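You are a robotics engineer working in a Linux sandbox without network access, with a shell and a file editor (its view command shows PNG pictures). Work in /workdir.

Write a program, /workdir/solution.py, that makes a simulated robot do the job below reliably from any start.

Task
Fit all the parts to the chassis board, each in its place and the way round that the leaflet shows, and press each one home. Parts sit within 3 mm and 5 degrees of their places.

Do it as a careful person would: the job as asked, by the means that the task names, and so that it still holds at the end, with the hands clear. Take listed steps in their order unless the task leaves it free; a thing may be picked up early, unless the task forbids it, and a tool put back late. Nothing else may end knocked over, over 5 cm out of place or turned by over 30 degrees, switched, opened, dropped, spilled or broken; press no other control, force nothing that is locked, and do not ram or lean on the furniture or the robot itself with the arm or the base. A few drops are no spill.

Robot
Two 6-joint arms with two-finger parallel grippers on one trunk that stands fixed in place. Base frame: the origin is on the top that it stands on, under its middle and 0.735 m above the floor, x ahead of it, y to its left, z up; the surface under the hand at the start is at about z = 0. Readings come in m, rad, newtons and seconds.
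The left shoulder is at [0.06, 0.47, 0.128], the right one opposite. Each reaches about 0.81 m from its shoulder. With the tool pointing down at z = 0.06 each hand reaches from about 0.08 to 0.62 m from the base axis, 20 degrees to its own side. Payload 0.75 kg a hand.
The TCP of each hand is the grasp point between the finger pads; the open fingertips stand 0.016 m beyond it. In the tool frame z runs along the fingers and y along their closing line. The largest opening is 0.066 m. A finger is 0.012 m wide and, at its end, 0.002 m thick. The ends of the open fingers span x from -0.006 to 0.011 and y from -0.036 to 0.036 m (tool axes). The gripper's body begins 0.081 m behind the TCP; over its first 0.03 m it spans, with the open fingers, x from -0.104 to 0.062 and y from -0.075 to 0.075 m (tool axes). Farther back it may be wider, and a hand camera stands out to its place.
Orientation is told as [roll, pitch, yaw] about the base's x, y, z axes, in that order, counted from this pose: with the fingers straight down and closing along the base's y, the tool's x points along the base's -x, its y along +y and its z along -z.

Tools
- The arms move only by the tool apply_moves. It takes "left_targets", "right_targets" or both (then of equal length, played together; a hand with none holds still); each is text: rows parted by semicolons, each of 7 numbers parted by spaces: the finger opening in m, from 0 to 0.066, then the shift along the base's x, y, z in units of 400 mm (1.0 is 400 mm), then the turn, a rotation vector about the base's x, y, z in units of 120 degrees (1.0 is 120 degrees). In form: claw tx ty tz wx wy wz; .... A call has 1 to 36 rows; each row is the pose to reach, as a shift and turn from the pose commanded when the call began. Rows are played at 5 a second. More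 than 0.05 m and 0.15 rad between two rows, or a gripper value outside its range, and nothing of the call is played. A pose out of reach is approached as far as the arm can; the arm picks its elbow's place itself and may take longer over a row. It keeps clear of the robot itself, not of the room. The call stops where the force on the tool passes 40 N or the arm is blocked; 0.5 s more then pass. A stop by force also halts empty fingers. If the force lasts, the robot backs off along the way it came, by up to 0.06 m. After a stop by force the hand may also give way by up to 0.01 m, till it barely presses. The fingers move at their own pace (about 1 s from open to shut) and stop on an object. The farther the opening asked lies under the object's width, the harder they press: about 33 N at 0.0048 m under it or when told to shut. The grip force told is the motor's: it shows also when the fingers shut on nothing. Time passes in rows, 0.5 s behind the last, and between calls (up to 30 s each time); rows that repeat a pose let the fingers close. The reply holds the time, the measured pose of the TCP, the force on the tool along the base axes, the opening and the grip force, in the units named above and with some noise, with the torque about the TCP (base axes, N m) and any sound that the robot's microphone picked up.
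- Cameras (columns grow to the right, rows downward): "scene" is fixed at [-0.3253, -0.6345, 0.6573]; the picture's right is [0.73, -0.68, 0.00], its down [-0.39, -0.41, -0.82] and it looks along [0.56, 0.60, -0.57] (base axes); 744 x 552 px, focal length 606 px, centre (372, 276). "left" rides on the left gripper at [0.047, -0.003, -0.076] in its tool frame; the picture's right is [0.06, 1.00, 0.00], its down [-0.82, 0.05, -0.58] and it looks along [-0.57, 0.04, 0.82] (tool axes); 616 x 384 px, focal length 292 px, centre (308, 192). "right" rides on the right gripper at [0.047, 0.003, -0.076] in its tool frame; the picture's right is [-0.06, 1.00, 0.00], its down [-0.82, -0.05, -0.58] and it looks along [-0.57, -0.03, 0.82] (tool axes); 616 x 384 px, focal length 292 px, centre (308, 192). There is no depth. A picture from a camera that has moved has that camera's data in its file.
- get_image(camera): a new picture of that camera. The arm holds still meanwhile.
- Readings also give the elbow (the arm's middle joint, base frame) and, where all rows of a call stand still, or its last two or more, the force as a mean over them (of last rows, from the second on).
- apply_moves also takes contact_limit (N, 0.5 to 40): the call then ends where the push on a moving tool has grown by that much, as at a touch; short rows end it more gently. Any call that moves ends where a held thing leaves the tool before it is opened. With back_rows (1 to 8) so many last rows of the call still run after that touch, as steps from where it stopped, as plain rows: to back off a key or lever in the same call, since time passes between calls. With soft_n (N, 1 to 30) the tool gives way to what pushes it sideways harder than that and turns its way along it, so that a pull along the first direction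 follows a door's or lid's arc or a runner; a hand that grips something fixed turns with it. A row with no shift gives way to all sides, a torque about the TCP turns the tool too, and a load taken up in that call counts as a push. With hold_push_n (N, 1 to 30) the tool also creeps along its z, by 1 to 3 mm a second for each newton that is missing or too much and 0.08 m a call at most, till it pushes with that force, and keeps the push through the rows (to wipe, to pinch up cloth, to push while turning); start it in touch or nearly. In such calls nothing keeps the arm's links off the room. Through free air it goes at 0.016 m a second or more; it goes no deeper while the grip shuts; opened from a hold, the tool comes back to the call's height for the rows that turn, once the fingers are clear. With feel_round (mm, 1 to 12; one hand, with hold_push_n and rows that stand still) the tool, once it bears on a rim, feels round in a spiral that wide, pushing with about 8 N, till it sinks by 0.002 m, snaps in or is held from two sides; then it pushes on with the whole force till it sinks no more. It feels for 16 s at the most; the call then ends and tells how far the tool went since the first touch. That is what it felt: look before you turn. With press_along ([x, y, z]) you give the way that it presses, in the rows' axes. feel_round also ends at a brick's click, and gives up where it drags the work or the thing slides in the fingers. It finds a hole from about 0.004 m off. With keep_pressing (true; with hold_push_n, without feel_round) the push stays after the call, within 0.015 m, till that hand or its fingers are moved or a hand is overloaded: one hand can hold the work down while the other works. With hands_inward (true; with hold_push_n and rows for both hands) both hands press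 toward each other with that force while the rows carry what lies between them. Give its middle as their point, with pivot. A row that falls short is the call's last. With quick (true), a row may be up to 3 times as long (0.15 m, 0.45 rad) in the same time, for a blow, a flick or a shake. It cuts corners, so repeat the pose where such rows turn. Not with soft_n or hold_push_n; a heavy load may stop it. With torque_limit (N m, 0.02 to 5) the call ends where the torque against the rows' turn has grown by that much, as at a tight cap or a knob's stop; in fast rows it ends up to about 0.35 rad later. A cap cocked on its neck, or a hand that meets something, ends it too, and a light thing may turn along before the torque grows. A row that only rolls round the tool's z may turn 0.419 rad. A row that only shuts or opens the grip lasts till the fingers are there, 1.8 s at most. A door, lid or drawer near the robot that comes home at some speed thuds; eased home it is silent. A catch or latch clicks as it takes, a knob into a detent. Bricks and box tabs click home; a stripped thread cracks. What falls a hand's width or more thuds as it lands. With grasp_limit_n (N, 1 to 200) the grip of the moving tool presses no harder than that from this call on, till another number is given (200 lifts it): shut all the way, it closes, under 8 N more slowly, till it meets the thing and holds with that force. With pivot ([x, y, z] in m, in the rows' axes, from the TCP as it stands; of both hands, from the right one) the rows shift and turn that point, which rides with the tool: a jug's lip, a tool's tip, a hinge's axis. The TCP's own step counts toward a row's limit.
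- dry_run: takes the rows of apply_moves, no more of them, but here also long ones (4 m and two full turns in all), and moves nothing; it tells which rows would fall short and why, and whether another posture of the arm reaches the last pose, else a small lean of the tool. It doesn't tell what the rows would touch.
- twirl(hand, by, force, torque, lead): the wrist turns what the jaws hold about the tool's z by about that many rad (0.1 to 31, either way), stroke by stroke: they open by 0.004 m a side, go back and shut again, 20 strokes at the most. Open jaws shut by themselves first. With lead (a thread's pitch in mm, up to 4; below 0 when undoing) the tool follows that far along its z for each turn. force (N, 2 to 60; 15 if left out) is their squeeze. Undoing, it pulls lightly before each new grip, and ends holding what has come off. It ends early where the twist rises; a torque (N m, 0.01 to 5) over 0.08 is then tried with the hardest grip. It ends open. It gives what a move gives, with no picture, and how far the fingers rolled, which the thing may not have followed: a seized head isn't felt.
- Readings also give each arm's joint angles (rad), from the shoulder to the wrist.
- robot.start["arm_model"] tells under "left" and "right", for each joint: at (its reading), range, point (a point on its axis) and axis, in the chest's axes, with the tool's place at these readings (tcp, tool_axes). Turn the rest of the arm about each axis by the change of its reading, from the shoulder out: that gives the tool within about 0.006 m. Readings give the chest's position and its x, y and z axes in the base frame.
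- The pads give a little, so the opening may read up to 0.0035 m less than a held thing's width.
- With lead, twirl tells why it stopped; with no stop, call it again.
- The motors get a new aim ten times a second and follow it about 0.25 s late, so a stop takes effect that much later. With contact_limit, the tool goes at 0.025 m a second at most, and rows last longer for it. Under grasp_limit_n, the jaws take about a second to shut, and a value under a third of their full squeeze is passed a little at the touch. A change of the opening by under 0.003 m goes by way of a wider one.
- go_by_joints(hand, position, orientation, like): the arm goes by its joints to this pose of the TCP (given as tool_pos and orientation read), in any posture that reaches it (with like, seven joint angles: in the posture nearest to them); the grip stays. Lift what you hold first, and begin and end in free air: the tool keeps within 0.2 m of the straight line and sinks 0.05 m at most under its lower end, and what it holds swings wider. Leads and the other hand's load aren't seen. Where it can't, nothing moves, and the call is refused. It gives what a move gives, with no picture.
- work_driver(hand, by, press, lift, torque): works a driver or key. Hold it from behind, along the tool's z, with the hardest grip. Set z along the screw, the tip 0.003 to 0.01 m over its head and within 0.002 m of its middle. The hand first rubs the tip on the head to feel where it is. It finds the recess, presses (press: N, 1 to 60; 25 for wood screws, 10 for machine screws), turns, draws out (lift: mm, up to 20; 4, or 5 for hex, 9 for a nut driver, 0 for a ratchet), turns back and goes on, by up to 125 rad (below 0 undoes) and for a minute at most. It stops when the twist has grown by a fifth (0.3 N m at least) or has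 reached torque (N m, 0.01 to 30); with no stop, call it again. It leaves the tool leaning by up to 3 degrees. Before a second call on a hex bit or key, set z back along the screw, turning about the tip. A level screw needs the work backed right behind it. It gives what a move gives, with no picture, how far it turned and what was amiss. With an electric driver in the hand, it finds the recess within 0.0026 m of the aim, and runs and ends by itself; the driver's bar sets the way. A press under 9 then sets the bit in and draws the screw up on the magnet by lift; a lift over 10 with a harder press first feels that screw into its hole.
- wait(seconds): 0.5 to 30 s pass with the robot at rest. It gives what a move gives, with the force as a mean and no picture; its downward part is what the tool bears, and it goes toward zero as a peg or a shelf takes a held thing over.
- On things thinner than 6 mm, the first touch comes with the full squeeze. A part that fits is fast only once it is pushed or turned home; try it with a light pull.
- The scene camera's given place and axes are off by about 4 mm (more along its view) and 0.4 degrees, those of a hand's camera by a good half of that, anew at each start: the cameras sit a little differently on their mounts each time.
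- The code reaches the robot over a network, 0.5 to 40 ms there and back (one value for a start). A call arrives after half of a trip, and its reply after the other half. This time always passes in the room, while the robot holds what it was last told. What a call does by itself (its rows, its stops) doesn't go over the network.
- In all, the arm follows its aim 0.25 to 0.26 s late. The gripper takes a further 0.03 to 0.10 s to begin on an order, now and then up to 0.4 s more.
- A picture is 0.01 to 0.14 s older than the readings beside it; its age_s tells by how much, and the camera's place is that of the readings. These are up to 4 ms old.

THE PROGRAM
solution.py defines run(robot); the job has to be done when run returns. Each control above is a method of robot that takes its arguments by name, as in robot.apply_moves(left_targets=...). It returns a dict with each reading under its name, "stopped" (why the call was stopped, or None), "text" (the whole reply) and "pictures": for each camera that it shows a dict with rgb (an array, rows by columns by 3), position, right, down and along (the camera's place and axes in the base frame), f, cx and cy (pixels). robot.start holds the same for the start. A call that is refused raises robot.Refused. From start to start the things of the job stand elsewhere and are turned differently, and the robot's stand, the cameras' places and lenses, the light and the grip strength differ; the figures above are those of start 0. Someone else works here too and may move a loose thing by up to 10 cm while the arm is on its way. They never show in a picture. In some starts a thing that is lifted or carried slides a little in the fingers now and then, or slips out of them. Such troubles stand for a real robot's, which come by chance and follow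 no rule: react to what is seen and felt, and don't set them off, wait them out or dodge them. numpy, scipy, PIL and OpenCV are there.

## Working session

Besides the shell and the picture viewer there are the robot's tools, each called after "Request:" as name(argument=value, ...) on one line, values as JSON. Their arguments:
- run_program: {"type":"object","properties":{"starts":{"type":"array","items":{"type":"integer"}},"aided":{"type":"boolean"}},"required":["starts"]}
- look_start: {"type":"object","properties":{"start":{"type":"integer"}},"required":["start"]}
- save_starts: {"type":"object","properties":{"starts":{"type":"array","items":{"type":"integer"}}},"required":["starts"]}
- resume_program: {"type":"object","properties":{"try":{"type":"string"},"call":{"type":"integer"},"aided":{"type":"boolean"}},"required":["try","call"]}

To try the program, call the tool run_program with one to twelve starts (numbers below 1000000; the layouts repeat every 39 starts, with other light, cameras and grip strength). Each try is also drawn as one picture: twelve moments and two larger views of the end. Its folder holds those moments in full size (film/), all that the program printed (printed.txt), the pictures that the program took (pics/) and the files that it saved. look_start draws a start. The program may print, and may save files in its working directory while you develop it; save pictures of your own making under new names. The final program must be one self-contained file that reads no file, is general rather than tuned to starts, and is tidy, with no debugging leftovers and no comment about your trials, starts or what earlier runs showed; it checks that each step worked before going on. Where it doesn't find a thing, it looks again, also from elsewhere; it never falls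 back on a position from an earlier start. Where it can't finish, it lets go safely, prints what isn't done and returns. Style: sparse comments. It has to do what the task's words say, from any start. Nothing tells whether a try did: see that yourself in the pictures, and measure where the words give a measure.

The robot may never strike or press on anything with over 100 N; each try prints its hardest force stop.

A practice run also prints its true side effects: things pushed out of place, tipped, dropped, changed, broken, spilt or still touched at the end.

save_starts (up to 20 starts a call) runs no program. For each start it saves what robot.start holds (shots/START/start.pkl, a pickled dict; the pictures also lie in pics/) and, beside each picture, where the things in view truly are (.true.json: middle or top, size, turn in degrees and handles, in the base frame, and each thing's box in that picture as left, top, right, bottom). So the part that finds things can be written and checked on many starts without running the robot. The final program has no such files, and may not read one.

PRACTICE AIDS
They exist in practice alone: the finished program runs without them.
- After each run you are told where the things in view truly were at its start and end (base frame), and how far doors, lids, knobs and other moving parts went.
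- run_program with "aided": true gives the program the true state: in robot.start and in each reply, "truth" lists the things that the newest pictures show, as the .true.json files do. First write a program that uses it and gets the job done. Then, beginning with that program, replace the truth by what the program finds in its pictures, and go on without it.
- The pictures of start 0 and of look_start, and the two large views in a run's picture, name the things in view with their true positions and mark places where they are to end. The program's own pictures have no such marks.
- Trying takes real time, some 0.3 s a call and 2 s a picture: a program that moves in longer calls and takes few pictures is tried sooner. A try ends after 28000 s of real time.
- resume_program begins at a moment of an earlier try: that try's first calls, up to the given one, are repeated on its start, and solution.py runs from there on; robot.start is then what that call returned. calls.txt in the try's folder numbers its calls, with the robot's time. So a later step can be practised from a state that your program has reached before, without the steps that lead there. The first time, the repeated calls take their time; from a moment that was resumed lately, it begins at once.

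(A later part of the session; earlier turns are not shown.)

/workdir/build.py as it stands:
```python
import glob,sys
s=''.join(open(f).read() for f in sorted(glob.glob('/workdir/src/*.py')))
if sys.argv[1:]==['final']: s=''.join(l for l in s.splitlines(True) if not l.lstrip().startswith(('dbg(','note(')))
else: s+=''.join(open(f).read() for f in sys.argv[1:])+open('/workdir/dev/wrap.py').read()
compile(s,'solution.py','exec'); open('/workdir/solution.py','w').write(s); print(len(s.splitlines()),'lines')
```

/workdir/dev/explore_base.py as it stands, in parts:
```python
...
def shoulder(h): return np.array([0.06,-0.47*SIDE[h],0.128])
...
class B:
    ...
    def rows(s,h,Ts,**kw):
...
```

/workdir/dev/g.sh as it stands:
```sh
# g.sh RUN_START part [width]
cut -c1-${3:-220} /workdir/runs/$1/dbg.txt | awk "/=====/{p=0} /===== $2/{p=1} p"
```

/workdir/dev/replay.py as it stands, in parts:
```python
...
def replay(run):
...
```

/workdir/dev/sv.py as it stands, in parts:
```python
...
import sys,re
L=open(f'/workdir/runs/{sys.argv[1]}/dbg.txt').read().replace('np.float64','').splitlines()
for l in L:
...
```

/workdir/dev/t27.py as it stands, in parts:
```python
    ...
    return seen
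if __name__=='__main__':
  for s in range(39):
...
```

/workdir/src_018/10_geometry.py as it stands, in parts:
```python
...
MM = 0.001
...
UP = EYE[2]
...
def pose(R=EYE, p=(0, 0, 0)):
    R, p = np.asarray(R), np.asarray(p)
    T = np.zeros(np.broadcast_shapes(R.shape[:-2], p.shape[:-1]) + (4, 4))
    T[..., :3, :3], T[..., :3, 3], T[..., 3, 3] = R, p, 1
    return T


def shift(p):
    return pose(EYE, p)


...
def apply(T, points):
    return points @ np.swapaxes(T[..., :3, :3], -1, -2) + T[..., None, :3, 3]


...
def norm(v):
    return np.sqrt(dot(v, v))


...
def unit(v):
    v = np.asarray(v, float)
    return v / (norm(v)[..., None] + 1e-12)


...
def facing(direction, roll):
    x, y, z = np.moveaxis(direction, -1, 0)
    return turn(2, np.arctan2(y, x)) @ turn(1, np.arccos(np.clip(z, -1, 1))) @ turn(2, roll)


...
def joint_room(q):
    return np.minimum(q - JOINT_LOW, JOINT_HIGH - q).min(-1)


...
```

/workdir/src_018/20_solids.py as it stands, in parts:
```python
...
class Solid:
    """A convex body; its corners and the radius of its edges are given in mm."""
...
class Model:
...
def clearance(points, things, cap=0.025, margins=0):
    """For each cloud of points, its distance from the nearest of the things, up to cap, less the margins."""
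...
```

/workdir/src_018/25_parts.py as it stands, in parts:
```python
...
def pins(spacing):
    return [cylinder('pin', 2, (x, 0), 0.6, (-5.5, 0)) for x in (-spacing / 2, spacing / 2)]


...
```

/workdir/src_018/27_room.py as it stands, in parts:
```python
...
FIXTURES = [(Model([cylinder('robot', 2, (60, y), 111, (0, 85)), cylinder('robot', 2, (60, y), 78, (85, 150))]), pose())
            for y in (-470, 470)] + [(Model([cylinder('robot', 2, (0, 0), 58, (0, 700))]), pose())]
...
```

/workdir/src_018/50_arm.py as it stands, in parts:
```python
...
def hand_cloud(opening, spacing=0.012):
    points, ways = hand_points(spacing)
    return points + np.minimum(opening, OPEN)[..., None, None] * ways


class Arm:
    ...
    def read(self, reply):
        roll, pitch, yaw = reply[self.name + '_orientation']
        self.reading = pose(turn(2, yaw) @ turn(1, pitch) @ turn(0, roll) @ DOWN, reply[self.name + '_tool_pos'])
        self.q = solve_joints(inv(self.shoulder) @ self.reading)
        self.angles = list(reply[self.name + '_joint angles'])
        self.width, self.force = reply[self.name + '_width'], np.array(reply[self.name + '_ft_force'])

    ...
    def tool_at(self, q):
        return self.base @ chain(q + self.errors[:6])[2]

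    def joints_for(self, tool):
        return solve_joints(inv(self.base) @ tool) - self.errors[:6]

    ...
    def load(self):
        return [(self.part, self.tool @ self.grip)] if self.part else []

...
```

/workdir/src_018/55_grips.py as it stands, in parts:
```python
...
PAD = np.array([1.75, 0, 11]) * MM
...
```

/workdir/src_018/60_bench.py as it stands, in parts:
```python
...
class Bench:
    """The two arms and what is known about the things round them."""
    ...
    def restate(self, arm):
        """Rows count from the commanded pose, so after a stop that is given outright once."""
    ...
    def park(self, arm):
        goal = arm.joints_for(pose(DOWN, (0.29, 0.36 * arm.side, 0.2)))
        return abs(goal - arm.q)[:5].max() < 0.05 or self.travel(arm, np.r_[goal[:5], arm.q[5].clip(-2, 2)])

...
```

```bash
cd /workdir && cat dev/slim.py dev/replay.py | cut -c1-260; python3 dev/slim.py $(ls runs | grep ^018) >/dev/null 2>&1; for s in 41 52 53 64 43 69 70 71 73 75 76 55; do echo "== $s"; grep -v "meeting\|scan\|sight" runs/018_start$s/dbg.txt | awk '/=====/{p=$3" "$4} /\] (pick|askew|held)/{k=$0} /\] pre/{pre=$0} /settled/{st=$0} /\] width/{w=$0} /did not get hold/{if(!(p~/choke/)) print p,"|",k,"|",pre,"|",st,"|",w}' | sed 's/\] \[[0-9]*\] /]/; s/| \[[0-9]*\]/|/2g; s/  */ /g' | cut -c1-260; done
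```

```text
# slim.py RUN.. -> tmp/slim_RUN.pkl: per call (kind, arm, qcmd, q, rows, stopped, extra)
exec(open('/workdir/dev/replay.py').read())
for run in sys.argv[1:]:
    L=pickle.load(open(f'/workdir/runs/{run}/log.pkl','rb')); b=Bench(Fake(L[0][2])); out=[]; n=-1; notes=[]
    for k,kw,r in L:
        if k=='note': notes.append((n,kw,r)); continue
        n+=1
        if k in('get_image','start'): out.append(dict(n=n,k=k)); continue
        for a in b.arms: a.read(r)
        if k=='wait': out.append(dict(n=n,k=k,t=r['t'])); continue
        a=b.arms['right' in str(list(kw))+str(kw.get('hand'))]
        if k=='go_by_joints':
            a.command=pose(Rotation.from_euler('xyz',kw['orientation']).as_matrix()@DOWN,kw['position']); path=a.commanded_joints[None]; op=None
        else:
            rows=np.array([[float(x) for x in row.split()] for row in kw[a.name+'_targets'].split(';')])
            P=pose(Rotation.from_rotvec(rows[:,4:]*np.radians(120)).as_matrix()@a.command[:3,:3],a.command[:3,3]+rows[:,1:4]*.4); a.command=P[-1]; path=solve_joints(inv(a.shoulder)@P); op=rows[-1,0]
        out.append(dict(n=n,k=k,arm=a.name,path=path,q=a.q,t=r['t'],stop=r['stopped'],force=a.force,width=a.width,op=op,heard=r.get('heard'),opt=[x for x in kw if 'targets' not in x]))
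        if r['stopped']: a.command=a.reading
    pickle.dump((out,notes),open(f'/workdir/tmp/slim_{run}.pkl','wb')); del L
exec(open('/workdir/dev/lib.py').read())
def dbg(*a): pass
def note(*a,**k): pass
class Fake:
    def __init__(s,start): s.start=start
def things(rep):
    t=rep.get('truth') or []; t=t['things'] if isinstance(t,dict) else t
    return {NAMES.get(x['name'],x['name']):x for x in t}
def replay(run):
    L=pickle.load(open(f'/workdir/runs/{run}/log.pkl','rb')); b=Bench(Fake(L[0][2])); shots={}; n=-1; notes=[]; qs={}
    for e in L:
        if e[0]=='note' and e[1]=='cal':
            for a,x in zip(b.arms,e[2]['e']): a.errors=x
    for e in L:
        if e[0]=='note': notes.append((n,e[1],e[2])); continue
        n+=1
        if e[0]=='get_image':
            if e[1]['camera']=='scene': continue
            arm=b.arms[e[1]['camera']=='right']; p=e[2]['pictures'][arm.name]; arm.q=arm.joints_of_picture(p)
            shots[n]=Shot(cv2.imdecode(p['rgb'],1),arm,arm.q,arm.width,b.other(arm).body(),pose()); shots[n].truth=things(e[2])
        elif 'left_tool_pos' in e[2]:
            for a in b.arms: a.read(e[2])
            qs[n]=[a.q for a in b.arms]
    for n,k,d in notes:
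        if k=='cal':
            for a,x in zip(b.arms,d['e']): a.errors=x
            b.chassis=d['ch']; b.mat=d.get('mat'); b.leaflet=d.get('leaflet'); b.ncal=n
    return b,shots,notes,qs
== 41
yellow transformer | [741] pick left 4.73 pad [10.11 -4.78 15.8 ] spare 14.0 | pre [ 0.28 -0.44 0.25] 0.33 share 0.64 18.25 | settled 1 [0.84] | width 36.0 for 31.6
yellow transformer | [754] pick left 4.73 pad [-10.11 4.78 15.8 ] spare 14.0 | pre [-0.01 -0.48 -0.31] 0.8 share 0.63 17.96 | settled 2 [1.21 0.65] | width 36.0 for 31.6
brown capacitor | [1147] pick left 5.38 pad [-6.1 4.56 14.05] spare 14.0 | pre [0.09 0.16 0.37] 0.45 share 0.86 11.06 | settled 1 [0.73] | width 32.4 for 28.1
== 52
blue card | [382] pick left 5.23 pad [ 7.96 -1.1 17.06] spare 14.0 | pre [-1.94 -0.12 0.56] 0.76 share 0.16 7.38 | settled 1 [0.63] | width 0.0 for 6.2
== 53
blue capacitor | [775] pick right 4.65 pad [ 0. 0. 19.05] spare 14.0 | pre [ 0.17 0.31 -1.08] 0.94 share 0.73 13.16 | settled 3 [1.23 1.14 0.9 ] | width 42.6 for 38.1
== 64
blue capacitor | [903] pick right 4.89 pad [-0. -0. 19.05] spare 14.0 | pre [-0.3 -1.1 0.19] 1.11 share 0.76 11.78 | settled 2 [1.07 0.86] | width 42.5 for 38.1
== 43
brown capacitor | [831] pick left 7.49 pad [ 0. 0. 14.05] spare 14.0 | pre [ 0.26 -0.03 0.44] 0.69 share 0.84 13.45 | settled 1 [0.8] | width 32.3 for 28.1
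brown capacitor | [847] pick left 8.67 pad [ 4.56 6.1 14.05] spare 14.0 | pre [-0.03 -0.12 -0.04] 0.47 share 0.84 13.53 | settled 1 [0.88] | width 32.3 for 28.1
brown capacitor | [861] pick left 8.97 pad [ 7.07 -2.83 14.05] spare 14.0 | pre [-0.24 -0.19 -0.24] 0.48 share 0.84 14.44 | settled 1 [0.53] | width 32.3 for 28.1
brown capacitor | [876] pick left 10.34 pad [ 6.1 -4.56 14.05] spare 14.0 | pre [ 0.02 -0. 0.41] 0.68 share 0.87 12.96 | settled 3 [1.77 1.08 0.15] | width 32.3 for 28.1
== 69
== 70
blue capacitor | [718] pick right 4.87 pad [ 0. 0. 19.05] spare 14.0 | pre [ 0.86 0.18 -1.09] 0.51 share 0.69 13.39 | settled 3 [1.68 1.68 1.07] | width 42.5 for 38.1
brown capacitor | [794] pick left 6.2 pad [-7.56 0.9 14.05] spare 14.0 | pre [0.47 0.41 0.17] 0.53 share 0.76 12.55 | settled 1 [0.67] | width 32.3 for 28.1
== 71
== 73
brown capacitor | [911] pick left 4.78 pad [ 0. 0. 14.05] spare 14.0 | pre [ 0.28 -0.29 -0.45] 0.6 share 0.76 14.09 | settled 2 [2.35 0.95] | width 32.5 for 28.1
brown capacitor | [928] pick left 5.23 pad [-6.1 4.56 14.05] spare 14.0 | pre [ 0.43 0.16 -0.63] 0.53 share 0.79 13.89 | settled 3 [1.22 1.28 0.69] | width 32.5 for 28.1
fuse carrier | [1407] held cost [0.38] seat [inf inf] pad [ 0.8 -0.46 3.45] up [ 0.71 -0.01 0.71] pass 448 | pre [-0.38 -0.83 0.47] 0.55 share 0.43 9.81 | settled 2 [1.27 0.52] | width 10.1 for 6.0
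thermistor | [1553] pick right 6.03 pad [ 1.6 -3.23 9.35] spare 14.0 | pre [-0.03 0.37 0.22] 0.15 share 0.7 14.49 | settled 3 [1.92 2.26 0.45] | width 23.6 for 18.7
thermistor | [1590] held cost [0.38] seat [inf inf] pad [ 0.41 -5.48 16.64] up [ 0.85 -0. 0.53] pass 536 | pre [ 1.91 -0.88 -0.26] 0.87 share 0.25 8.31 | not settled [10.46 9.84 10.13 10.29] [ 7.87 6.63 -0.48] | width 21.9 for 14.0
thermistor | [1614] held cost [0.31] seat [inf inf] pad [-0.67 6.46 13.22] up [0.89 0.01 0.46] pass 455 | pre [ 1.36 -0.82 0.46] 0.07 share 0.6 7.87 | not settled [8.56 8.47 8.82 8.82] [ 7.05 5.29 -0.49] | width 25.1 for 14.0
== 75
yellow transformer | [626] pick right 3.88 pad [ 6.05 0.59 15.8 ] spare 14.0 | pre [-0.25 -0.37 0.19] 1.43 share 0.79 13.82 | not settled [8.08 8.2 8.32 8.26] [ 4. -1.41 11.82] | width 46.6 for 31.6
yellow transformer | [643] pick right 4.36 pad [ 0. 0. 15.8] spare 14.0 | pre [ 0.83 -0.95 -0.55] 0.93 share 0.68 17.48 | not settled [11.49 11.45 11.46 11.23] [ 0.46 4.51 17.13] | width 46.6 for 31.6
brown capacitor | [858] pick left 5.54 pad [ 0. 0. 14.05] spare 14.0 | pre [ 0.01 -0.13 -0.11] 0.7 share 0.74 12.5 | settled 2 [1.57 0.86] | width 32.6 for 28.1
delay line | [952] askew 0 4.6 [ 0.19 0.14 -0.39] 44.32 34.0 [-0.37 -0.05 -0.93] | pre [ 0.2 0.13 -0.65] 0.34 share 0.87 14.29 | settled 2 [1.03 0.92] | width 41.1 for 34.0
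delay line | [967] askew 0 8.32 [ 0.27 -0.12 -0.4 ] 45.09 34.0 [-0.6 -0.04 -0.8 ] | pre [-0.15 0.08 -0.27] 0.39 share 0.85 15.61 | settled 1 [0.79] | width 41.4 for 34.0
== 76
brown capacitor | [1262] pick right 6.07 pad [-4.56 -6.1 14.05] spare 14.0 | pre [ 0.41 0.11 -1.34] 0.61 share 0.71 14.03 | settled 1 [0.74] | width 32.3 for 28.1
relay | [1613] held cost [0.23] seat [inf inf] pad [-0.05 1.03 15.38] up [0.87 0. 0.49] pass 432 | pre [0.61 0.76 0.33] 0.26 share 0.04 9.07 | not settled [4.07 3.79 3.53 3.48] [2.97 1.76 0.65] | width 24.4 for 16.0
== 55
blue capacitor | [790] pick right 4.75 pad [-0. -0. 19.05] spare 14.0 | pre [-0.16 0.11 0.22] 0.23 share 0.87 12.86 | settled 2 [1.22 0.17] | width 42.4 for 38.1
```

```bash
cd /workdir
for s in 41 52 53 64 43 69 70 71 73 75 76 55; do grep -v "meeting\|scan\|sight" runs/018_start$s/dbg.txt | awk -v s=$s '/=====/{p=$3" "$4} /\] slides/{sl=$0} /\] held/{h=$0} /has slid/{f=1;sv=sl} /\] inspect/{if(f) print s,p,"|",sv,"|",$0; f=0}' | sed 's/squint.*//; s/  */ /g' | cut -c1-200; done
```

```text
41 green card | [283] slides 2.88 0.62 3.62 0.72 | [294] inspect left [0.04 0.11 4.14] [-0.02 -1.15 -0.17] share 0.75 lead 2.86 
41 yellow card | [465] slides 2.76 0.56 6.19 0.69 | [477] inspect right [ 2.7 -0.06 0.28] [-0.15 6.79 0.22] share 0.69 lead 2.62 
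41 flyback transformer | [521] slides 4.54 0.66 4.54 0.66 | [533] inspect left [-1.06 0.13 3.05] [ 0.79 3.09 -0.21] share 0.49 lead 3.28 
41 tuner | [1017] slides 2.62 0.53 3.77 0.76 | [1028] inspect left [ 3.71 -0.22 6.48] [ 0.58 3.13 -0.24] share 0.57 lead 1.06 
52 blue card | [446] slides 3.01 0.55 3.7 0.64 | [457] inspect right [ 0.15 0.14 -0.01] [-0.43 -0.14 -0.49] share 0.63 lead 1.92 
52 yellow card | [512] slides 1.31 0.59 6.35 0.7 | [523] inspect right [ 0.21 -0.02 0.08] [-0.03 0.14 0.02] share 0.71 lead 2.53 
52 yellow card | [529] slides 1.47 0.56 6.16 0.67 | [540] inspect right [ 0.16 0.02 -0.11] [-0.03 0.02 0.07] share 0.71 lead 2.5 
52 blue capacitor | [911] slides 4.66 0.23 6.38 0.45 | [923] inspect left [ 1.51 -0.09 0.15] [ 2. 17.94 15.24] share 0.69 lead 1.7 
64 red card | [351] slides 2.57 0.74 5.32 0.81 | [363] inspect right [ 1.77 -0.11 0.3 ] [ 0.42 5.27 -0.2 ] share 0.69 lead 2.42 
64 brown capacitor | [1029] slides 1.76 0.6 8.87 0.67 | [1040] inspect right [-0.06 -0.17 0.32] [ 0.2 0.25 -0.48] share 0.7 lead 1.56 
64 brown capacitor | [1054] slides 1.53 0.55 4.34 0.64 | [1066] inspect right [-0.33 0.31 -0.68] [ 0.47 -2.59 -0.34] share 0.7 lead 1.65 
64 brown capacitor | [1072] slides 2.55 0.55 4.92 0.63 | [1094] inspect right [-0.18 -0.39 0.13] [-1.34 0.42 -0.8 ] share 0.68 lead 1.6 
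43 green card | [275] slides 3.0 0.57 5.43 0.67 | [287] inspect left [-1.87 0.07 -0.6 ] [-0.1 -6.49 0.03] share 0.76 lead 2.93 
43 green card | [292] slides 1.74 0.63 4.54 0.78 | [303] inspect left [ 0.16 0.05 -0.23] [-0.16 -0.01 -0.12] share 0.75 lead 2.89 
70 brown capacitor | [857] slides 1.17 0.45 7.92 0.68 | [868] inspect right [ 0.13 -0.01 -0.06] [ 0.08 -0.08 -0.63] share 0.68 lead 1.47 
70 brown capacitor | [874] slides 1.05 0.48 4.81 0.64 | [896] inspect right [0.06 0.03 0.04] [-0.05 0.1 0.13] share 0.7 lead 1.47 
70 brown capacitor | [902] slides 0.84 0.47 4.12 0.57 | [913] inspect right [ 0.08 0.02 -0.03] [ 0.15 0.03 -0.86] share 0.69 lead 1.46 
70 brown capacitor | [919] slides 0.43 0.47 4.68 0.62 | [930] inspect right [ 0.03 0.1 -0.12] [-0.12 0.04 0.16] share 0.69 lead 1.46 
71 yellow card | [467] slides 0.59 0.61 3.29 0.67 | [478] inspect right [ 0.71 -0.19 0.31] [-0.55 2.44 0.17] share 0.77 lead 2.95 
71 brown capacitor | [979] slides 1.33 0.55 5.48 0.69 | [990] inspect right [ 0.06 -0.28 -0.05] [ 4.27 -0.3 -12.42] share 0.72 lead 0.52 
71 brown capacitor | [996] slides 2.21 0.53 5.76 0.66 | [1007] inspect right [0.01 0.6 0.1 ] [-0.47 -0.47 -1.31] share 0.68 lead 0.09 
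71 brown capacitor | [1013] slides 1.26 0.51 6.44 0.63 | [1034] inspect right [ 0.25 -0.55 0.9 ] [-0.6 0.09 1.81] share 0.73 lead 0.37 
71 brown capacitor | [1040] slides 2.32 0.65 4.12 0.7 | [1051] inspect right [1.92 0.22 0.98] [-0.32 -2.34 -3.52] share 0.66 lead 0.43 
75 brown capacitor | [918] slides 1.85 0.7 3.12 0.77 | [929] inspect right [ 0.16 -0.34 -0.54] [-0.78 -0.22 1.4 ] share 0.73 lead 1.76 
76 brown capacitor | [898] slides 0.57 0.51 4.98 0.62 | [909] inspect right [ 0.07 -0.44 -0.43] [ 0.78 0.27 -0.46] share 0.68 lead 1.52 
76 brown capacitor | [915] slides 1.74 0.45 7.18 0.63 | [926] inspect right [ 0.21 0.04 -0.38] [-0.52 -0.13 0.38] share 0.67 lead 1.57 
76 brown capacitor | [932] slides 1.47 0.44 7.23 0.6 | [955] inspect right [-0.1 0.22 0.18] [-0.54 -0.32 -0.2 ] share 0.66 lead 1.48 
76 brown capacitor | [961] slides 1.66 0.47 7.21 0.63 | [972] inspect right [ 0.2 -0.2 -0.18] [0.48 0.14 0.42] share 0.67 lead 1.53 
76 brown capacitor | [978] slides 0.82 0.46 7.4 0.64 | [989] inspect right [-0.01 -0.02 0.09] [ 0.54 -0.08 -0.75] share 0.66 lead 1.49 
76 brown capacitor | [995] slides 0.96 0.42 7.14 0.63 | [1006] inspect right [ 0.19 -0.08 -0.17] [-0.08 0.02 0.32] share 0.67 lead 1.5 
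76 brown capacitor | [1056] slides 2.55 0.44 4.22 0.57 | [1078] inspect right [-0.19 -0.07 0.29] [-0.6 0.04 0.54] share 0.69 lead 1.97 
76 brown capacitor | [1085] slides 0.62 0.47 4.07 0.57 | [1096] inspect right [-0.2 -0.06 0.25] [ 0.44 0.36 -0.18] share 0.69 lead 2.4 
76 brown capacitor | [1103] slides 0.7 0.46 4.19 0.58 | [1114] inspect right [-0.13 0.05 0.32] [0.12 0.14 0.62] share 0.7 lead 1.87 
76 delay line | [1121] slides 0.42 0.52 4.07 0.6 | [1155] inspect left [-0.21 0.03 -0.69] [-0.69 -0.88 -0.35] share 0.43 lead 1.42 
76 long chip | [1231] slides 2.75 0.45 5.58 0.54 | [1243] inspect right [ 0.63 0.03 -0.78] [-1.16 4.12 0.07] share 0.42 lead 0.44 
```

```bash
cd /workdir && sed -n 85,157p src/10*; cat > dev/x6.py <<'E'

TIME_ALLOWED=60
def run(robot):
    b=Bench(robot); rng=np.random.default_rng(int(abs(robot.start['left_tool_pos'][1])*1e4)); out=[]; t0=time.time()
    for a in b.arms:
        b.restate(a); b.keep_out=[]; b.park(a)
    while time.time()-t0<110:
        a=b.arms[len(out)%2]; n=200
        CONE=[(Model([Solid('robot',[(60+r*np.cos(t),470*a.side+r*np.sin(t),z) for t in np.arange(16)*np.pi/8 for r,z in((95,0),(55,80))])]),pose())]
        az=rng.uniform(-1.5,1.5,n); rad=np.c_[np.cos(az),np.sin(az),0*az]
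        p=a.shoulder[:3,3]*(1,1,0)+rad*rng.uniform(.105,.15,(n,1))+rng.uniform(.006,.025,(n,1))*UP
        T=pose(facing(unit(rng.normal(-UP,.45,(n,3))),rng.uniform(0,6.3,n)),p)@shift(-PAD); w=rng.uniform(.02,.066,n)
        cl=apply(T,hand_cloud(w)); pre=shift(.06*rad+.04*UP)@T
        ok=(joint_room(a.joints_for(T))>.04)&(joint_room(a.joints_for(pre))>.0)&(cl[...,2].min(1)>0)&(clearance(cl,CONE)>0)&(clearance(cl,FIXTURES,.05)<.035)&(abs(a.joints_for(T)[:,5])<2.6)
        if not ok.any(): continue
        k=ok.argmax(); rows=[]; q=a.joints_for(pre[k])
        for X in [*a.tool_at(np.linspace(a.q,q,4)[1:]),T[k]]:
            rows.append((w[k],*(X-a.command)[:3,3]/.4,*Rotation.from_matrix(X[:3,:3]@a.command[:3,:3].T).as_rotvec()/np.radians(120)))
        try: r=robot.dry_run(**{a.name+'_targets':'; '.join(' '.join(f'{v:.6f}' for v in row) for row in rows)})
        except robot.Refused as e: r={'refused':str(e)}
        out.append((a.name,T[k],w[k],{k:v for k,v in r.items() if k!='truth'}))
    pickle.dump(out,open('dry.pkl','wb')); print(len(out))
E
python3 build.py dev/x6.py
```

```text
    return np.arccos(np.clip((trace - 1) / 2, -1, 1))


def about(point, T):
    return shift(point) @ T @ shift(-np.asarray(point))


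def straight(A, B, length, angle):
    """Poses that lead from A to B in steps no greater than these."""
    way = log6(inv(A) @ B)
    count = int(max(norm(way[:3]) / length, norm(way[3:]) / angle)) + 1
    return list(A @ exp6(np.arange(1, count + 1)[:, None] / count * way))


def sphere_points(n):
    k = np.arange(n) + 0.5
    z, a = 1 - 2 * k / n, np.pi * (1 + 5 ** 0.5) * k
    return np.c_[np.sqrt(1 - z * z) * np.cos(a), np.sqrt(1 - z * z) * np.sin(a), z]


def facing(direction, roll):
    x, y, z = np.moveaxis(direction, -1, 0)
    return turn(2, np.arctan2(y, x)) @ turn(1, np.arccos(np.clip(z, -1, 1))) @ turn(2, roll)


DOWN = np.diag([-1.0, 1, -1])
LINK_TO_TOOL = turn(1, np.pi / 2)
UPPER_ARM, FOREARM, HAND_LENGTH = np.array([0.05955, 0, 0.3]), 0.3, 0.1998
JOINT_LOW = np.array([-3.0, -1.75, -1.09, -2.95, 0.3, -2.98])
JOINT_HIGH = np.array([3.0, 1.19, 1.47, 2.95, 2.13, 2.98])
LINK_MASSES = (0.79, 0.32, 0.41, 0.115, 0.70)


def chain(q):
    """Joint axes, points on them and the tool's pose, all seen from the shoulder."""
    waist = turn(2, q[..., 0])
    upper = waist @ turn(1, q[..., 1])
    fore = upper @ turn(1, q[..., 2]) @ turn(0, q[..., 3])
    hand = fore @ turn(1, q[..., 4]) @ turn(0, q[..., 5])
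    elbow = upper @ UPPER_ARM
    wrist = elbow + FOREARM * fore[..., 0]
    axes = [waist[..., 2], waist[..., 1], waist[..., 1], fore[..., 0], fore[..., 1], hand[..., 0]]
    points = [0 * elbow, 0 * elbow, elbow, elbow, wrist, wrist]
    tool = pose(hand @ LINK_TO_TOOL, wrist + HAND_LENGTH * hand[..., 0])
    return np.stack(axes, -2), np.stack(points, -2), tool


def solve_joints(T):
    wrist = T[..., :3, 3] - HAND_LENGTH * T[..., :3, 2]
    d, upper = norm(wrist), norm(UPPER_ARM)
    waist, rise = np.arctan2(wrist[..., 1], wrist[..., 0]), np.arcsin(wrist[..., 2] / d)
    above = np.arccos(np.clip((upper ** 2 + d * d - FOREARM ** 2) / (2 * upper * d), -1, 1))
    below = np.arccos(np.clip((FOREARM ** 2 + d * d - upper ** 2) / (2 * FOREARM * d), -1, 1))
    shoulder = np.arctan2(UPPER_ARM[2], UPPER_ARM[0]) - rise - above
    M = np.swapaxes(turn(2, waist) @ turn(1, below - rise), -1, -2) @ T[..., :3, :3] @ LINK_TO_TOOL.T
    return np.stack([waist, shoulder, below - rise - shoulder, np.arctan2(M[..., 1, 0], -M[..., 2, 0]),
                     np.arccos(np.clip(M[..., 0, 0], -1, 1)), np.arctan2(M[..., 0, 1], M[..., 0, 2])], -1)


def joint_room(q):
    return np.minimum(q - JOINT_LOW, JOINT_HIGH - q).min(-1)


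def gravity_torque(q):
    axes, points, tool = chain(q)
    elbow, wrist = points[2], points[4]
    centres = [0.68 * elbow, elbow + 0.35 * (wrist - elbow), elbow + 0.84 * (wrist - elbow),
               wrist + 0.047 * tool[:3, 2], wrist + 0.115 * tool[:3, 2] - 0.024 * tool[:3, 0]]
    torque = np.zeros(6)
    for link, (mass, centre) in enumerate(zip(LINK_MASSES, centres), 2):
        torque[:link] += dot(axes, np.cross(centre - points, -9.81 * mass * UP))[:link]
    return torque
2361 lines
```

Request:
run_program(starts=[0,1,3], aided=true)

```text
start 0: the program ran to its end; ended at 18 s after 378 calls; force stops 0; side effects: none; picture: runs/019_start0/film.png
truly, at the start (base frame, m): chassis board middle [0.302, -0.021, 0.027], turned -91.0 degrees; green module card middle [0.412, 0.258, 0.043], turned -91.0 degrees; red module card middle [0.325, -0.231, 0.043], turned -91.0 degrees; blue module card middle [0.249, 0.33, 0.043], turned -91.0 degrees; yellow module card middle [0.407, -0.232, 0.043], turned -91.0 degrees; flyback transformer middle [0.41, 0.421, 0.018], turned 111.0 degrees; silver heat sink middle [0.413, -0.429, 0.017], turned 39.0 degrees; yellow transformer middle [0.331, -0.45, 0.018], turned -67.0 degrees; gold heat sink middle [0.452, 0.14, 0.022], turned 156.0 degrees; tuner can middle [0.508, 0.329, 0.008], turned 158.0 degrees; large blue capacitor middle [0.111, -0.31, 0.013], turned 76.0 degrees; small brown capacitor middle [0.202, 0.404, 0.01], turned -44.0 degrees; delay line middle [0.185, 0.319, 0.016], turned -86.0 degrees; mains choke middle [0.26, -0.457, 0.008], turned 134.0 degrees; fuse carrier middle [0.259, 0.379, 0.022], turned 159.0 degrees; blue relay middle [0.485, -0.308, 0.008],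 turned -67.0 degrees
truly, at the end (base frame, m): chassis board middle [0.302, -0.021, 0.027], turned -91.0 degrees; green module card middle [0.412, 0.258, 0.043], turned -91.0 degrees; red module card middle [0.325, -0.231, 0.043], turned -91.0 degrees; blue module card middle [0.249, 0.33, 0.043], turned -91.0 degrees; yellow module card middle [0.407, -0.232, 0.043], turned -91.0 degrees; flyback transformer middle [0.41, 0.421, 0.018], turned 111.0 degrees; silver heat sink middle [0.413, -0.429, 0.017], turned 39.0 degrees; yellow transformer middle [0.331, -0.45, 0.018], turned -67.0 degrees; gold heat sink middle [0.452, 0.14, 0.022], turned 156.0 degrees; tuner can middle [0.508, 0.329, 0.008], turned 158.0 degrees; large blue capacitor middle [0.111, -0.31, 0.013], turned 76.0 degrees; small brown capacitor middle [0.202, 0.404, 0.01], turned -44.0 degrees; delay line middle [0.185, 0.319, 0.016], turned -86.0 degrees; long chip middle [0.2, -0.451, 0.007], turned 74.0 degrees; mains choke middle [0.26, -0.457, 0.008], turned 134.0 degrees; fuse carrier middle [0.259, 0.379, 0.022], turned 159.0 degrees
374
real 110 in calls 102, calls 378 pics 0 sim 8

start 1: the program ran to its end; ended at 21 s after 363 calls; force stops 0; side effects: none; picture: runs/019_start1/film.png
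truly, at the start (base frame, m): chassis board middle [0.355, 0.03, 0.027], turned -90.0 degrees; green module card middle [0.462, 0.31, 0.043], turned -90.0 degrees; red module card middle [0.38, -0.18, 0.043], turned -90.0 degrees; blue module card middle [0.298, 0.38, 0.043], turned -90.0 degrees; yellow module card middle [0.462, -0.18, 0.043], turned -90.0 degrees; flyback transformer middle [0.38, 0.53, 0.018], turned 160.0 degrees; silver heat sink middle [0.559, -0.338, 0.009], turned -122.0 degrees; yellow transformer middle [0.299, -0.401, 0.019], turned -60.0 degrees; gold heat sink middle [0.223, 0.295, 0.02], turned -100.0 degrees; tuner can middle [0.231, 0.409, 0.034], turned -140.0 degrees; large blue capacitor middle [0.451, -0.387, 0.012], turned -178.0 degrees; small brown capacitor middle [0.354, 0.442, 0.011], turned 0.0 degrees; delay line middle [0.505, 0.156, 0.016], turned -100.0 degrees; long chip middle [0.248, -0.237, 0.018], turned -91.0 degrees; mains choke middle [0.487, 0.015, 0.019], turned -151.0 degrees; fuse carrier middle [0.556, 0.311, 0.011], turned 93.0 degrees
truly, at the end (base frame, m): chassis board middle [0.355, 0.03, 0.027], turned -90.0 degrees; green module card middle [0.462, 0.31, 0.043], turned -90.0 degrees; red module card middle [0.38, -0.18, 0.043], turned -90.0 degrees; blue module card middle [0.298, 0.38, 0.043], turned -90.0 degrees; yellow module card middle [0.462, -0.18, 0.043], turned -90.0 degrees; flyback transformer middle [0.38, 0.53, 0.018], turned 160.0 degrees; silver heat sink middle [0.559, -0.338, 0.009], turned -122.0 degrees; yellow transformer middle [0.299, -0.401, 0.019], turned -60.0 degrees; gold heat sink middle [0.223, 0.295, 0.02], turned -100.0 degrees; tuner can middle [0.231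, 0.409, 0.034], turned -140.0 degrees; large blue capacitor middle [0.451, -0.387, 0.012], turned -178.0 degrees; small brown capacitor middle [0.354, 0.442, 0.011], turned 0.0 degrees; delay line middle [0.505, 0.156, 0.016], turned -100.0 degrees; long chip middle [0.248, -0.237, 0.018], turned -91.0 degrees; mains choke middle [0.487, 0.015, 0.019], turned -151.0 degrees; fuse carrier middle [0.556, 0.311, 0.011], turned 93.0 degrees
359
real 110 in calls 102, calls 363 pics 0 sim 8

start 3: the program ran to its end; ended at 18 s after 357 calls; force stops 0; side effects: none; picture: runs/019_start3/film.png
truly, at the start (base frame, m): chassis board middle [0.305, -0.07, 0.027], turned -90.0 degrees; green module card middle [0.412, 0.21, 0.043], turned -90.0 degrees; red module card middle [0.33, -0.28, 0.043], turned -90.0 degrees; blue module card middle [0.248, 0.28, 0.043], turned -90.0 degrees; yellow module card middle [0.412, -0.28, 0.043], turned -90.0 degrees; flyback transformer middle [0.426, 0.367, 0.018], turned 156.0 degrees; silver heat sink middle [0.503, -0.355, 0.009], turned -83.0 degrees; yellow transformer middle [0.506, -0.417, 0.019], turned -45.0 degrees; gold heat sink middle [0.192, 0.144, 0.022], turned -130.0 degrees; tuner can middle [0.514, 0.187, 0.008], turned -60.0 degrees; large blue capacitor middle [0.406, -0.494, 0.012], turned 6.0 degrees; delay line middle [0.488, 0.326, 0.009], turned -67.0 degrees; long chip middle [0.303, -0.515, 0.007], turned 111.0 degrees; mains choke middle [0.324, -0.518, 0.014], turned -28.0 degrees; fuse carrier middle [0.192, 0.303, 0.022], turned -159.0 degrees; blue relay middle [0.182, -0.263, 0.021], turned -180.0 degrees
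truly, at the end (base frame, m): chassis board middle [0.305, -0.07, 0.027], turned -90.0 degrees; green module card middle [0.412, 0.21, 0.043], turned -90.0 degrees; red module card middle [0.33, -0.28, 0.043], turned -90.0 degrees; blue module card middle [0.248, 0.28, 0.043], turned -90.0 degrees; yellow module card middle [0.412, -0.28, 0.043], turned -90.0 degrees; flyback transformer middle [0.426, 0.367, 0.018], turned 156.0 degrees; silver heat sink middle [0.503, -0.355, 0.009], turned -83.0 degrees; yellow transformer middle [0.506, -0.417, 0.019], turned -45.0 degrees; gold heat sink middle [0.192, 0.144, 0.022], turned -130.0 degrees; tuner can middle [0.514, 0.187, 0.008], turned -60.0 degrees; large blue capacitor middle [0.406, -0.494, 0.012], turned 6.0 degrees; long chip middle [0.303, -0.515, 0.007], turned 111.0 degrees; mains choke middle [0.324, -0.518, 0.014], turned -28.0 degrees; blue relay middle [0.182, -0.263, 0.021], turned -180.0 degrees; white thermistor middle [0.191, -0.45, 0.018], turned -79.0 degrees; short chip middle [0.287, 0.355, 0.007], turned 16.0 degrees
353
real 110 in calls 102, calls 357 pics 0 sim 9
```

```bash
cd /workdir && cat > dev/t29.py <<'E'
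exec(open('/workdir/dev/replay.py').read())
import re,collections
D=[x for f in glob.glob('/workdir/runs/019_*/dry.pkl') for x in pickle.load(open(f,'rb'))]
if __name__=='__main__':
  C=collections.Counter(re.sub(r'-?\d+\.\d+','#',str({k:v for k,v in x[3].items() if k not in('pictures',)})) for x in D)
  for k,v in C.most_common(6): print(v,k[:600])
E
python3 dev/t29.py
```

```text
336 {'stopped': None, 'text': "right hand would fall short: row 4 (row 4: the arm would meet the robot's body; short by # m and # rad; no clear posture reaches the last pose from here)", 'right hand would fall short': "row 4 (row 4: the arm would meet the robot's body; short by # m and # rad; no clear posture reaches the last pose from here)"}
334 {'stopped': None, 'text': "left hand would fall short: row 4 (row 4: the arm would meet the robot's body; short by # m and # rad; no clear posture reaches the last pose from here)", 'left hand would fall short': "row 4 (row 4: the arm would meet the robot's body; short by # m and # rad; no clear posture reaches the last pose from here)"}
149 {'stopped': None, 'text': 'every row is in reach', 'every row is in reach': ''}
83 {'stopped': None, 'text': "left hand would fall short: row 4 (row 4: the arm would meet the robot's body; short by # m and # rad; no clear posture reaches the last pose from here; it does with the tool turned by [#, #, #] rad about the base axes)", 'left hand would fall short': "row 4 (row 4: the arm would meet the robot's body; short by # m and # rad; no clear posture reaches the last pose from here; it does with the tool turned by [#, #, #] rad about the base axes)"}
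79 {'stopped': None, 'text': "right hand would fall short: row 4 (row 4: the arm would meet the robot's body; short by # m and # rad; no clear posture reaches the last pose from here; it does with the tool turned by [#, #, #] rad about the base axes)", 'right hand would fall short': "row 4 (row 4: the arm would meet the robot's body; short by # m and # rad; no clear posture reaches the last pose from here; it does with the tool turned by [#, #, #] rad about the base axes)"}
28 {'stopped': None, 'text': 'left hand would fall short: row 3, 4 (row 3: joint 6 at its end (1 is at the shoulder); short by # m and # rad; no clear posture reaches the last pose from here)', 'left hand would fall short': 'row 3, 4 (row 3: joint 6 at its end (1 is at the shoulder); short by # m and # rad; no clear posture reaches the last pose from here)'}
```

```bash
cd /workdir && cat > dev/t30.py <<'E'
__name__='x'; exec(open('/workdir/dev/t29.py').read())
from scipy.optimize import minimize
D=[x for x in D if 'every row' in x[3].get('text','') or "row 4 (row 4: the arm would meet" in x[3].get('text','')]
y=np.array(['every' in x[3]['text'] for x in D]); T=np.array([shift((-.06,-.47*(1 if x[0]=='left' else -1),0))@x[1] for x in D]); w=np.array([x[2] for x in D])
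def err(g):
    o=np.argsort(g); e=np.cumsum(y[o])+(~y).sum()-np.cumsum(~y[o]); return e.min(),round(g[o][e.argmin()]/MM,1)
print(len(y),y.sum())
for name,W in (('w',w),('open',0*w+.066)):
    P=apply(T,hand_cloud(W,.008)); r=norm(P[...,:2]); z=P[...,2]
    for H in (.05,.06,.07,.08,.09,.1,.11,.12):
        print(name,H,[err(np.where((r>R)&(z>H),np.hypot(r-R,z-H),np.maximum(r-R,z-H)).min(1)) for R in (.08,.09,.1,.11,.12)],'box',[err(norm(np.maximum(abs(P)-(R,R,H),0)).min(1)) for R in(.08,.09,.1)])
pad=apply(T,PAD[None])[:,0]; rp=norm(pad[:,:2])
for a in range(105,150,5):
    k=(rp>a*MM)&(rp<(a+5)*MM); print(a,k.sum(),y[k].sum())
E
python3 dev/t30.py | sed 's/np.int64//g; s/np.float64//g; s/[()]//g'
```

```text
983 149
w 0.05 [65, 39.0, 67, 30.8, 69, 19.9, 73, 10.7, 80, 3.0] box [94, 33.2, 98, 19.8, 100, 13.7]
w 0.06 [67, 37.8, 61, 27.8, 62, 17.8, 67, 9.7, 69, 0.9] box [92, 28.9, 97, 19.0, 95, 12.0]
w 0.07 [70, 35.5, 66, 25.6, 61, 15.6, 63, 5.6, 66, -2.0] box [90, 27.9, 96, 17.6, 97, 9.9]
w 0.08 [72, 35.5, 71, 25.5, 70, 13.8, 61, 3.9, 64, -4.2] box [93, 28.9, 96, 18.9, 97, 9.0]
w 0.09 [82, 33.6, 80, 25.8, 74, 13.9, 71, 3.9, 61, -6.2] box [96, 24.6, 96, 18.9, 96, 8.9]
w 0.1 [84, 34.9, 85, 22.8, 83, 12.3, 76, 3.9, 71, -6.1] box [97, 17.8, 100, 7.8, 100, 6.6]
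w 0.11 [85, 33.7, 85, 21.8, 88, 12.8, 86, 4.3, 76, -6.1] box [96, 17.8, 101, 7.8, 104, 0.0]
w 0.12 [86, 32.8, 86, 22.8, 85, 12.8, 87, 3.6, 86, -8.0] box [97, 14.4, 97, 7.8, 109, 0.0]
open 0.05 [47, 33.6, 53, 23.4, 58, 13.8, 65, 5.6, 73, -1.9] box [76, 25.9, 80, 16.1, 83, 6.6]
open 0.06 [43, 31.1, 43, 21.5, 46, 11.5, 55, 3.0, 63, -6.4] box [77, 24.0, 77, 14.0, 78, 4.9]
open 0.07 [40, 31.2, 38, 21.3, 35, 11.6, 43, 1.5, 55, -6.3] box [76, 24.0, 77, 13.7, 78, 3.7]
open 0.08 [52, 30.9, 48, 20.9, 41, 11.1, 35, 1.1, 42, -8.3] box [76, 17.6, 77, 6.2, 77, 0.5]
open 0.09 [58, 30.4, 53, 21.4, 50, 11.3, 43, 0.2, 35, -8.9] box [77, 17.6, 77, 6.2, 76, 0.2]
open 0.1 [70, 31.3, 68, 21.3, 60, 8.2, 51, 1.3, 43, -9.8] box [83, 17.2, 81, 5.6, 81, 0.2]
open 0.11 [74, 31.3, 73, 21.3, 73, 11.3, 63, -2.3, 51, -8.7] box [86, 15.0, 83, 4.9, 84, 0.0]
open 0.12 [77, 31.3, 77, 21.3, 75, 11.3, 75, 1.3, 63, -12.3] box [89, 13.8, 86, 4.5, 94, 0.2]
105 50 1
110 72 1
115 104 5
120 116 6
125 121 18
130 126 16
135 124 23
140 136 37
145 134 42
```

```bash
cd /workdir && cat > dev/t31.py <<'E'
exec(open('/workdir/dev/t30.py').read().split("print(len(y)")[0])
C=hand_cloud(np.array(.066),.008); P=apply(T,C); r=norm(P[...,:2]); z=P[...,2]
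def cyl(r,z,R,H): return np.where((r>R)&(z>H),np.hypot(r-R,z-H),np.maximum(r-R,z-H))
G=cyl(r,z,.1,.07); g=G.min(1); k=G.argmin(1)
bad=np.flatnonzero((g>.0116)!=y)
for i in bad[np.argsort(g[bad])]: print(int(y[i]),round(g[i]/MM,1),(C[k[i]]/MM).round(),(P[i,k[i]]/MM).round(),round(w[i]/MM))
E
python3 dev/t31.py
```

```text
1 0.9 [ 7. 33. 16.] [24. 98. 10.] 53
1 3.5 [  7. -33.  16.] [103.  14.  17.] 64
1 3.5 [ 7. 33. 16.] [ 56. -87.   6.] 56
1 3.8 [ 27. -59. -48.] [  20. -102.   69.] 42
1 4.0 [  7. -33.  16.] [ 48. -92.  19.] 38
1 4.5 [  8. -37.  11.] [ 22. 102.  40.] 22
1 4.7 [  7. -33.  16.] [ -10. -104.   13.] 48
1 5.1 [ 7. 33. 16.] [105.   2.  11.] 65
1 5.2 [ 15.  50. -18.] [ 20. 103.  59.] 25
1 6.3 [  7. -33.  16.] [  17. -105.   18.] 27
1 6.6 [ 27.  59. -48.] [ 16. 105.  55.] 39
1 6.7 [  7. -33.  16.] [ 54. -92.  14.] 36
1 7.2 [ 18. -55. -30.] [44. 96. 75.] 31
1 7.3 [ 15.  50. -18.] [ 44. -98.  67.] 48
1 7.9 [ 27.  59. -48.] [ 14. 107.  66.] 59
1 8.8 [-18. -55. -30.] [ 24. 106.  69.] 49
1 8.9 [ 27.  38. -48.] [ 30. 101.  77.] 55
1 9.1 [ 7. 33. 16.] [101. -42.   9.] 25
1 9.2 [ 7. 33. 16.] [ 52. -96.  32.] 24
1 10.4 [ 27. -59. -48.] [  12. -107.   77.] 62
1 10.4 [ 7. 33. 16.] [ 19. 109.  21.] 37
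1 11.3 [ 15. -50. -18.] [ 51. -99.  67.] 42
1 11.3 [ -4. -33.  16.] [ 21. 109.  31.] 56
1 11.5 [  7. -33.  16.] [111.  -2.  13.] 54
1 11.5 [ 15. -50. -18.] [   4. -111.   54.] 59
0 11.6 [  7. -33.  16.] [104.  40.  13.] 54
0 11.6 [ 60. -14. -71.] [101.   9.  82.] 22
0 11.6 [ 15.  50. -18.] [ 87. -69.  74.] 43
0 11.8 [ 22. -57. -39.] [110.  19.  73.] 55
0 12.6 [ 22. -38. -39.] [80. 74. 79.] 42
0 13.9 [-18. -45. -30.] [109.  34.  71.] 35
0 14.5 [ 60.  14. -71.] [ 37. 109.  68.] 26
0 14.8 [ 18. -37. -30.] [86. 76. 72.] 30
0 15.0 [ 7. 33. 16.] [108.  40.  26.] 61
0 15.8 [ 22. -57. -39.] [ 73. -87.  79.] 58
0 15.9 [ 27.  38. -48.] [101. -57.  62.] 30
0 17.0 [ 22. -46. -37.] [110. -31.  79.] 46
0 19.8 [-14.  50. -18.] [ 93. -75.  71.] 32
```

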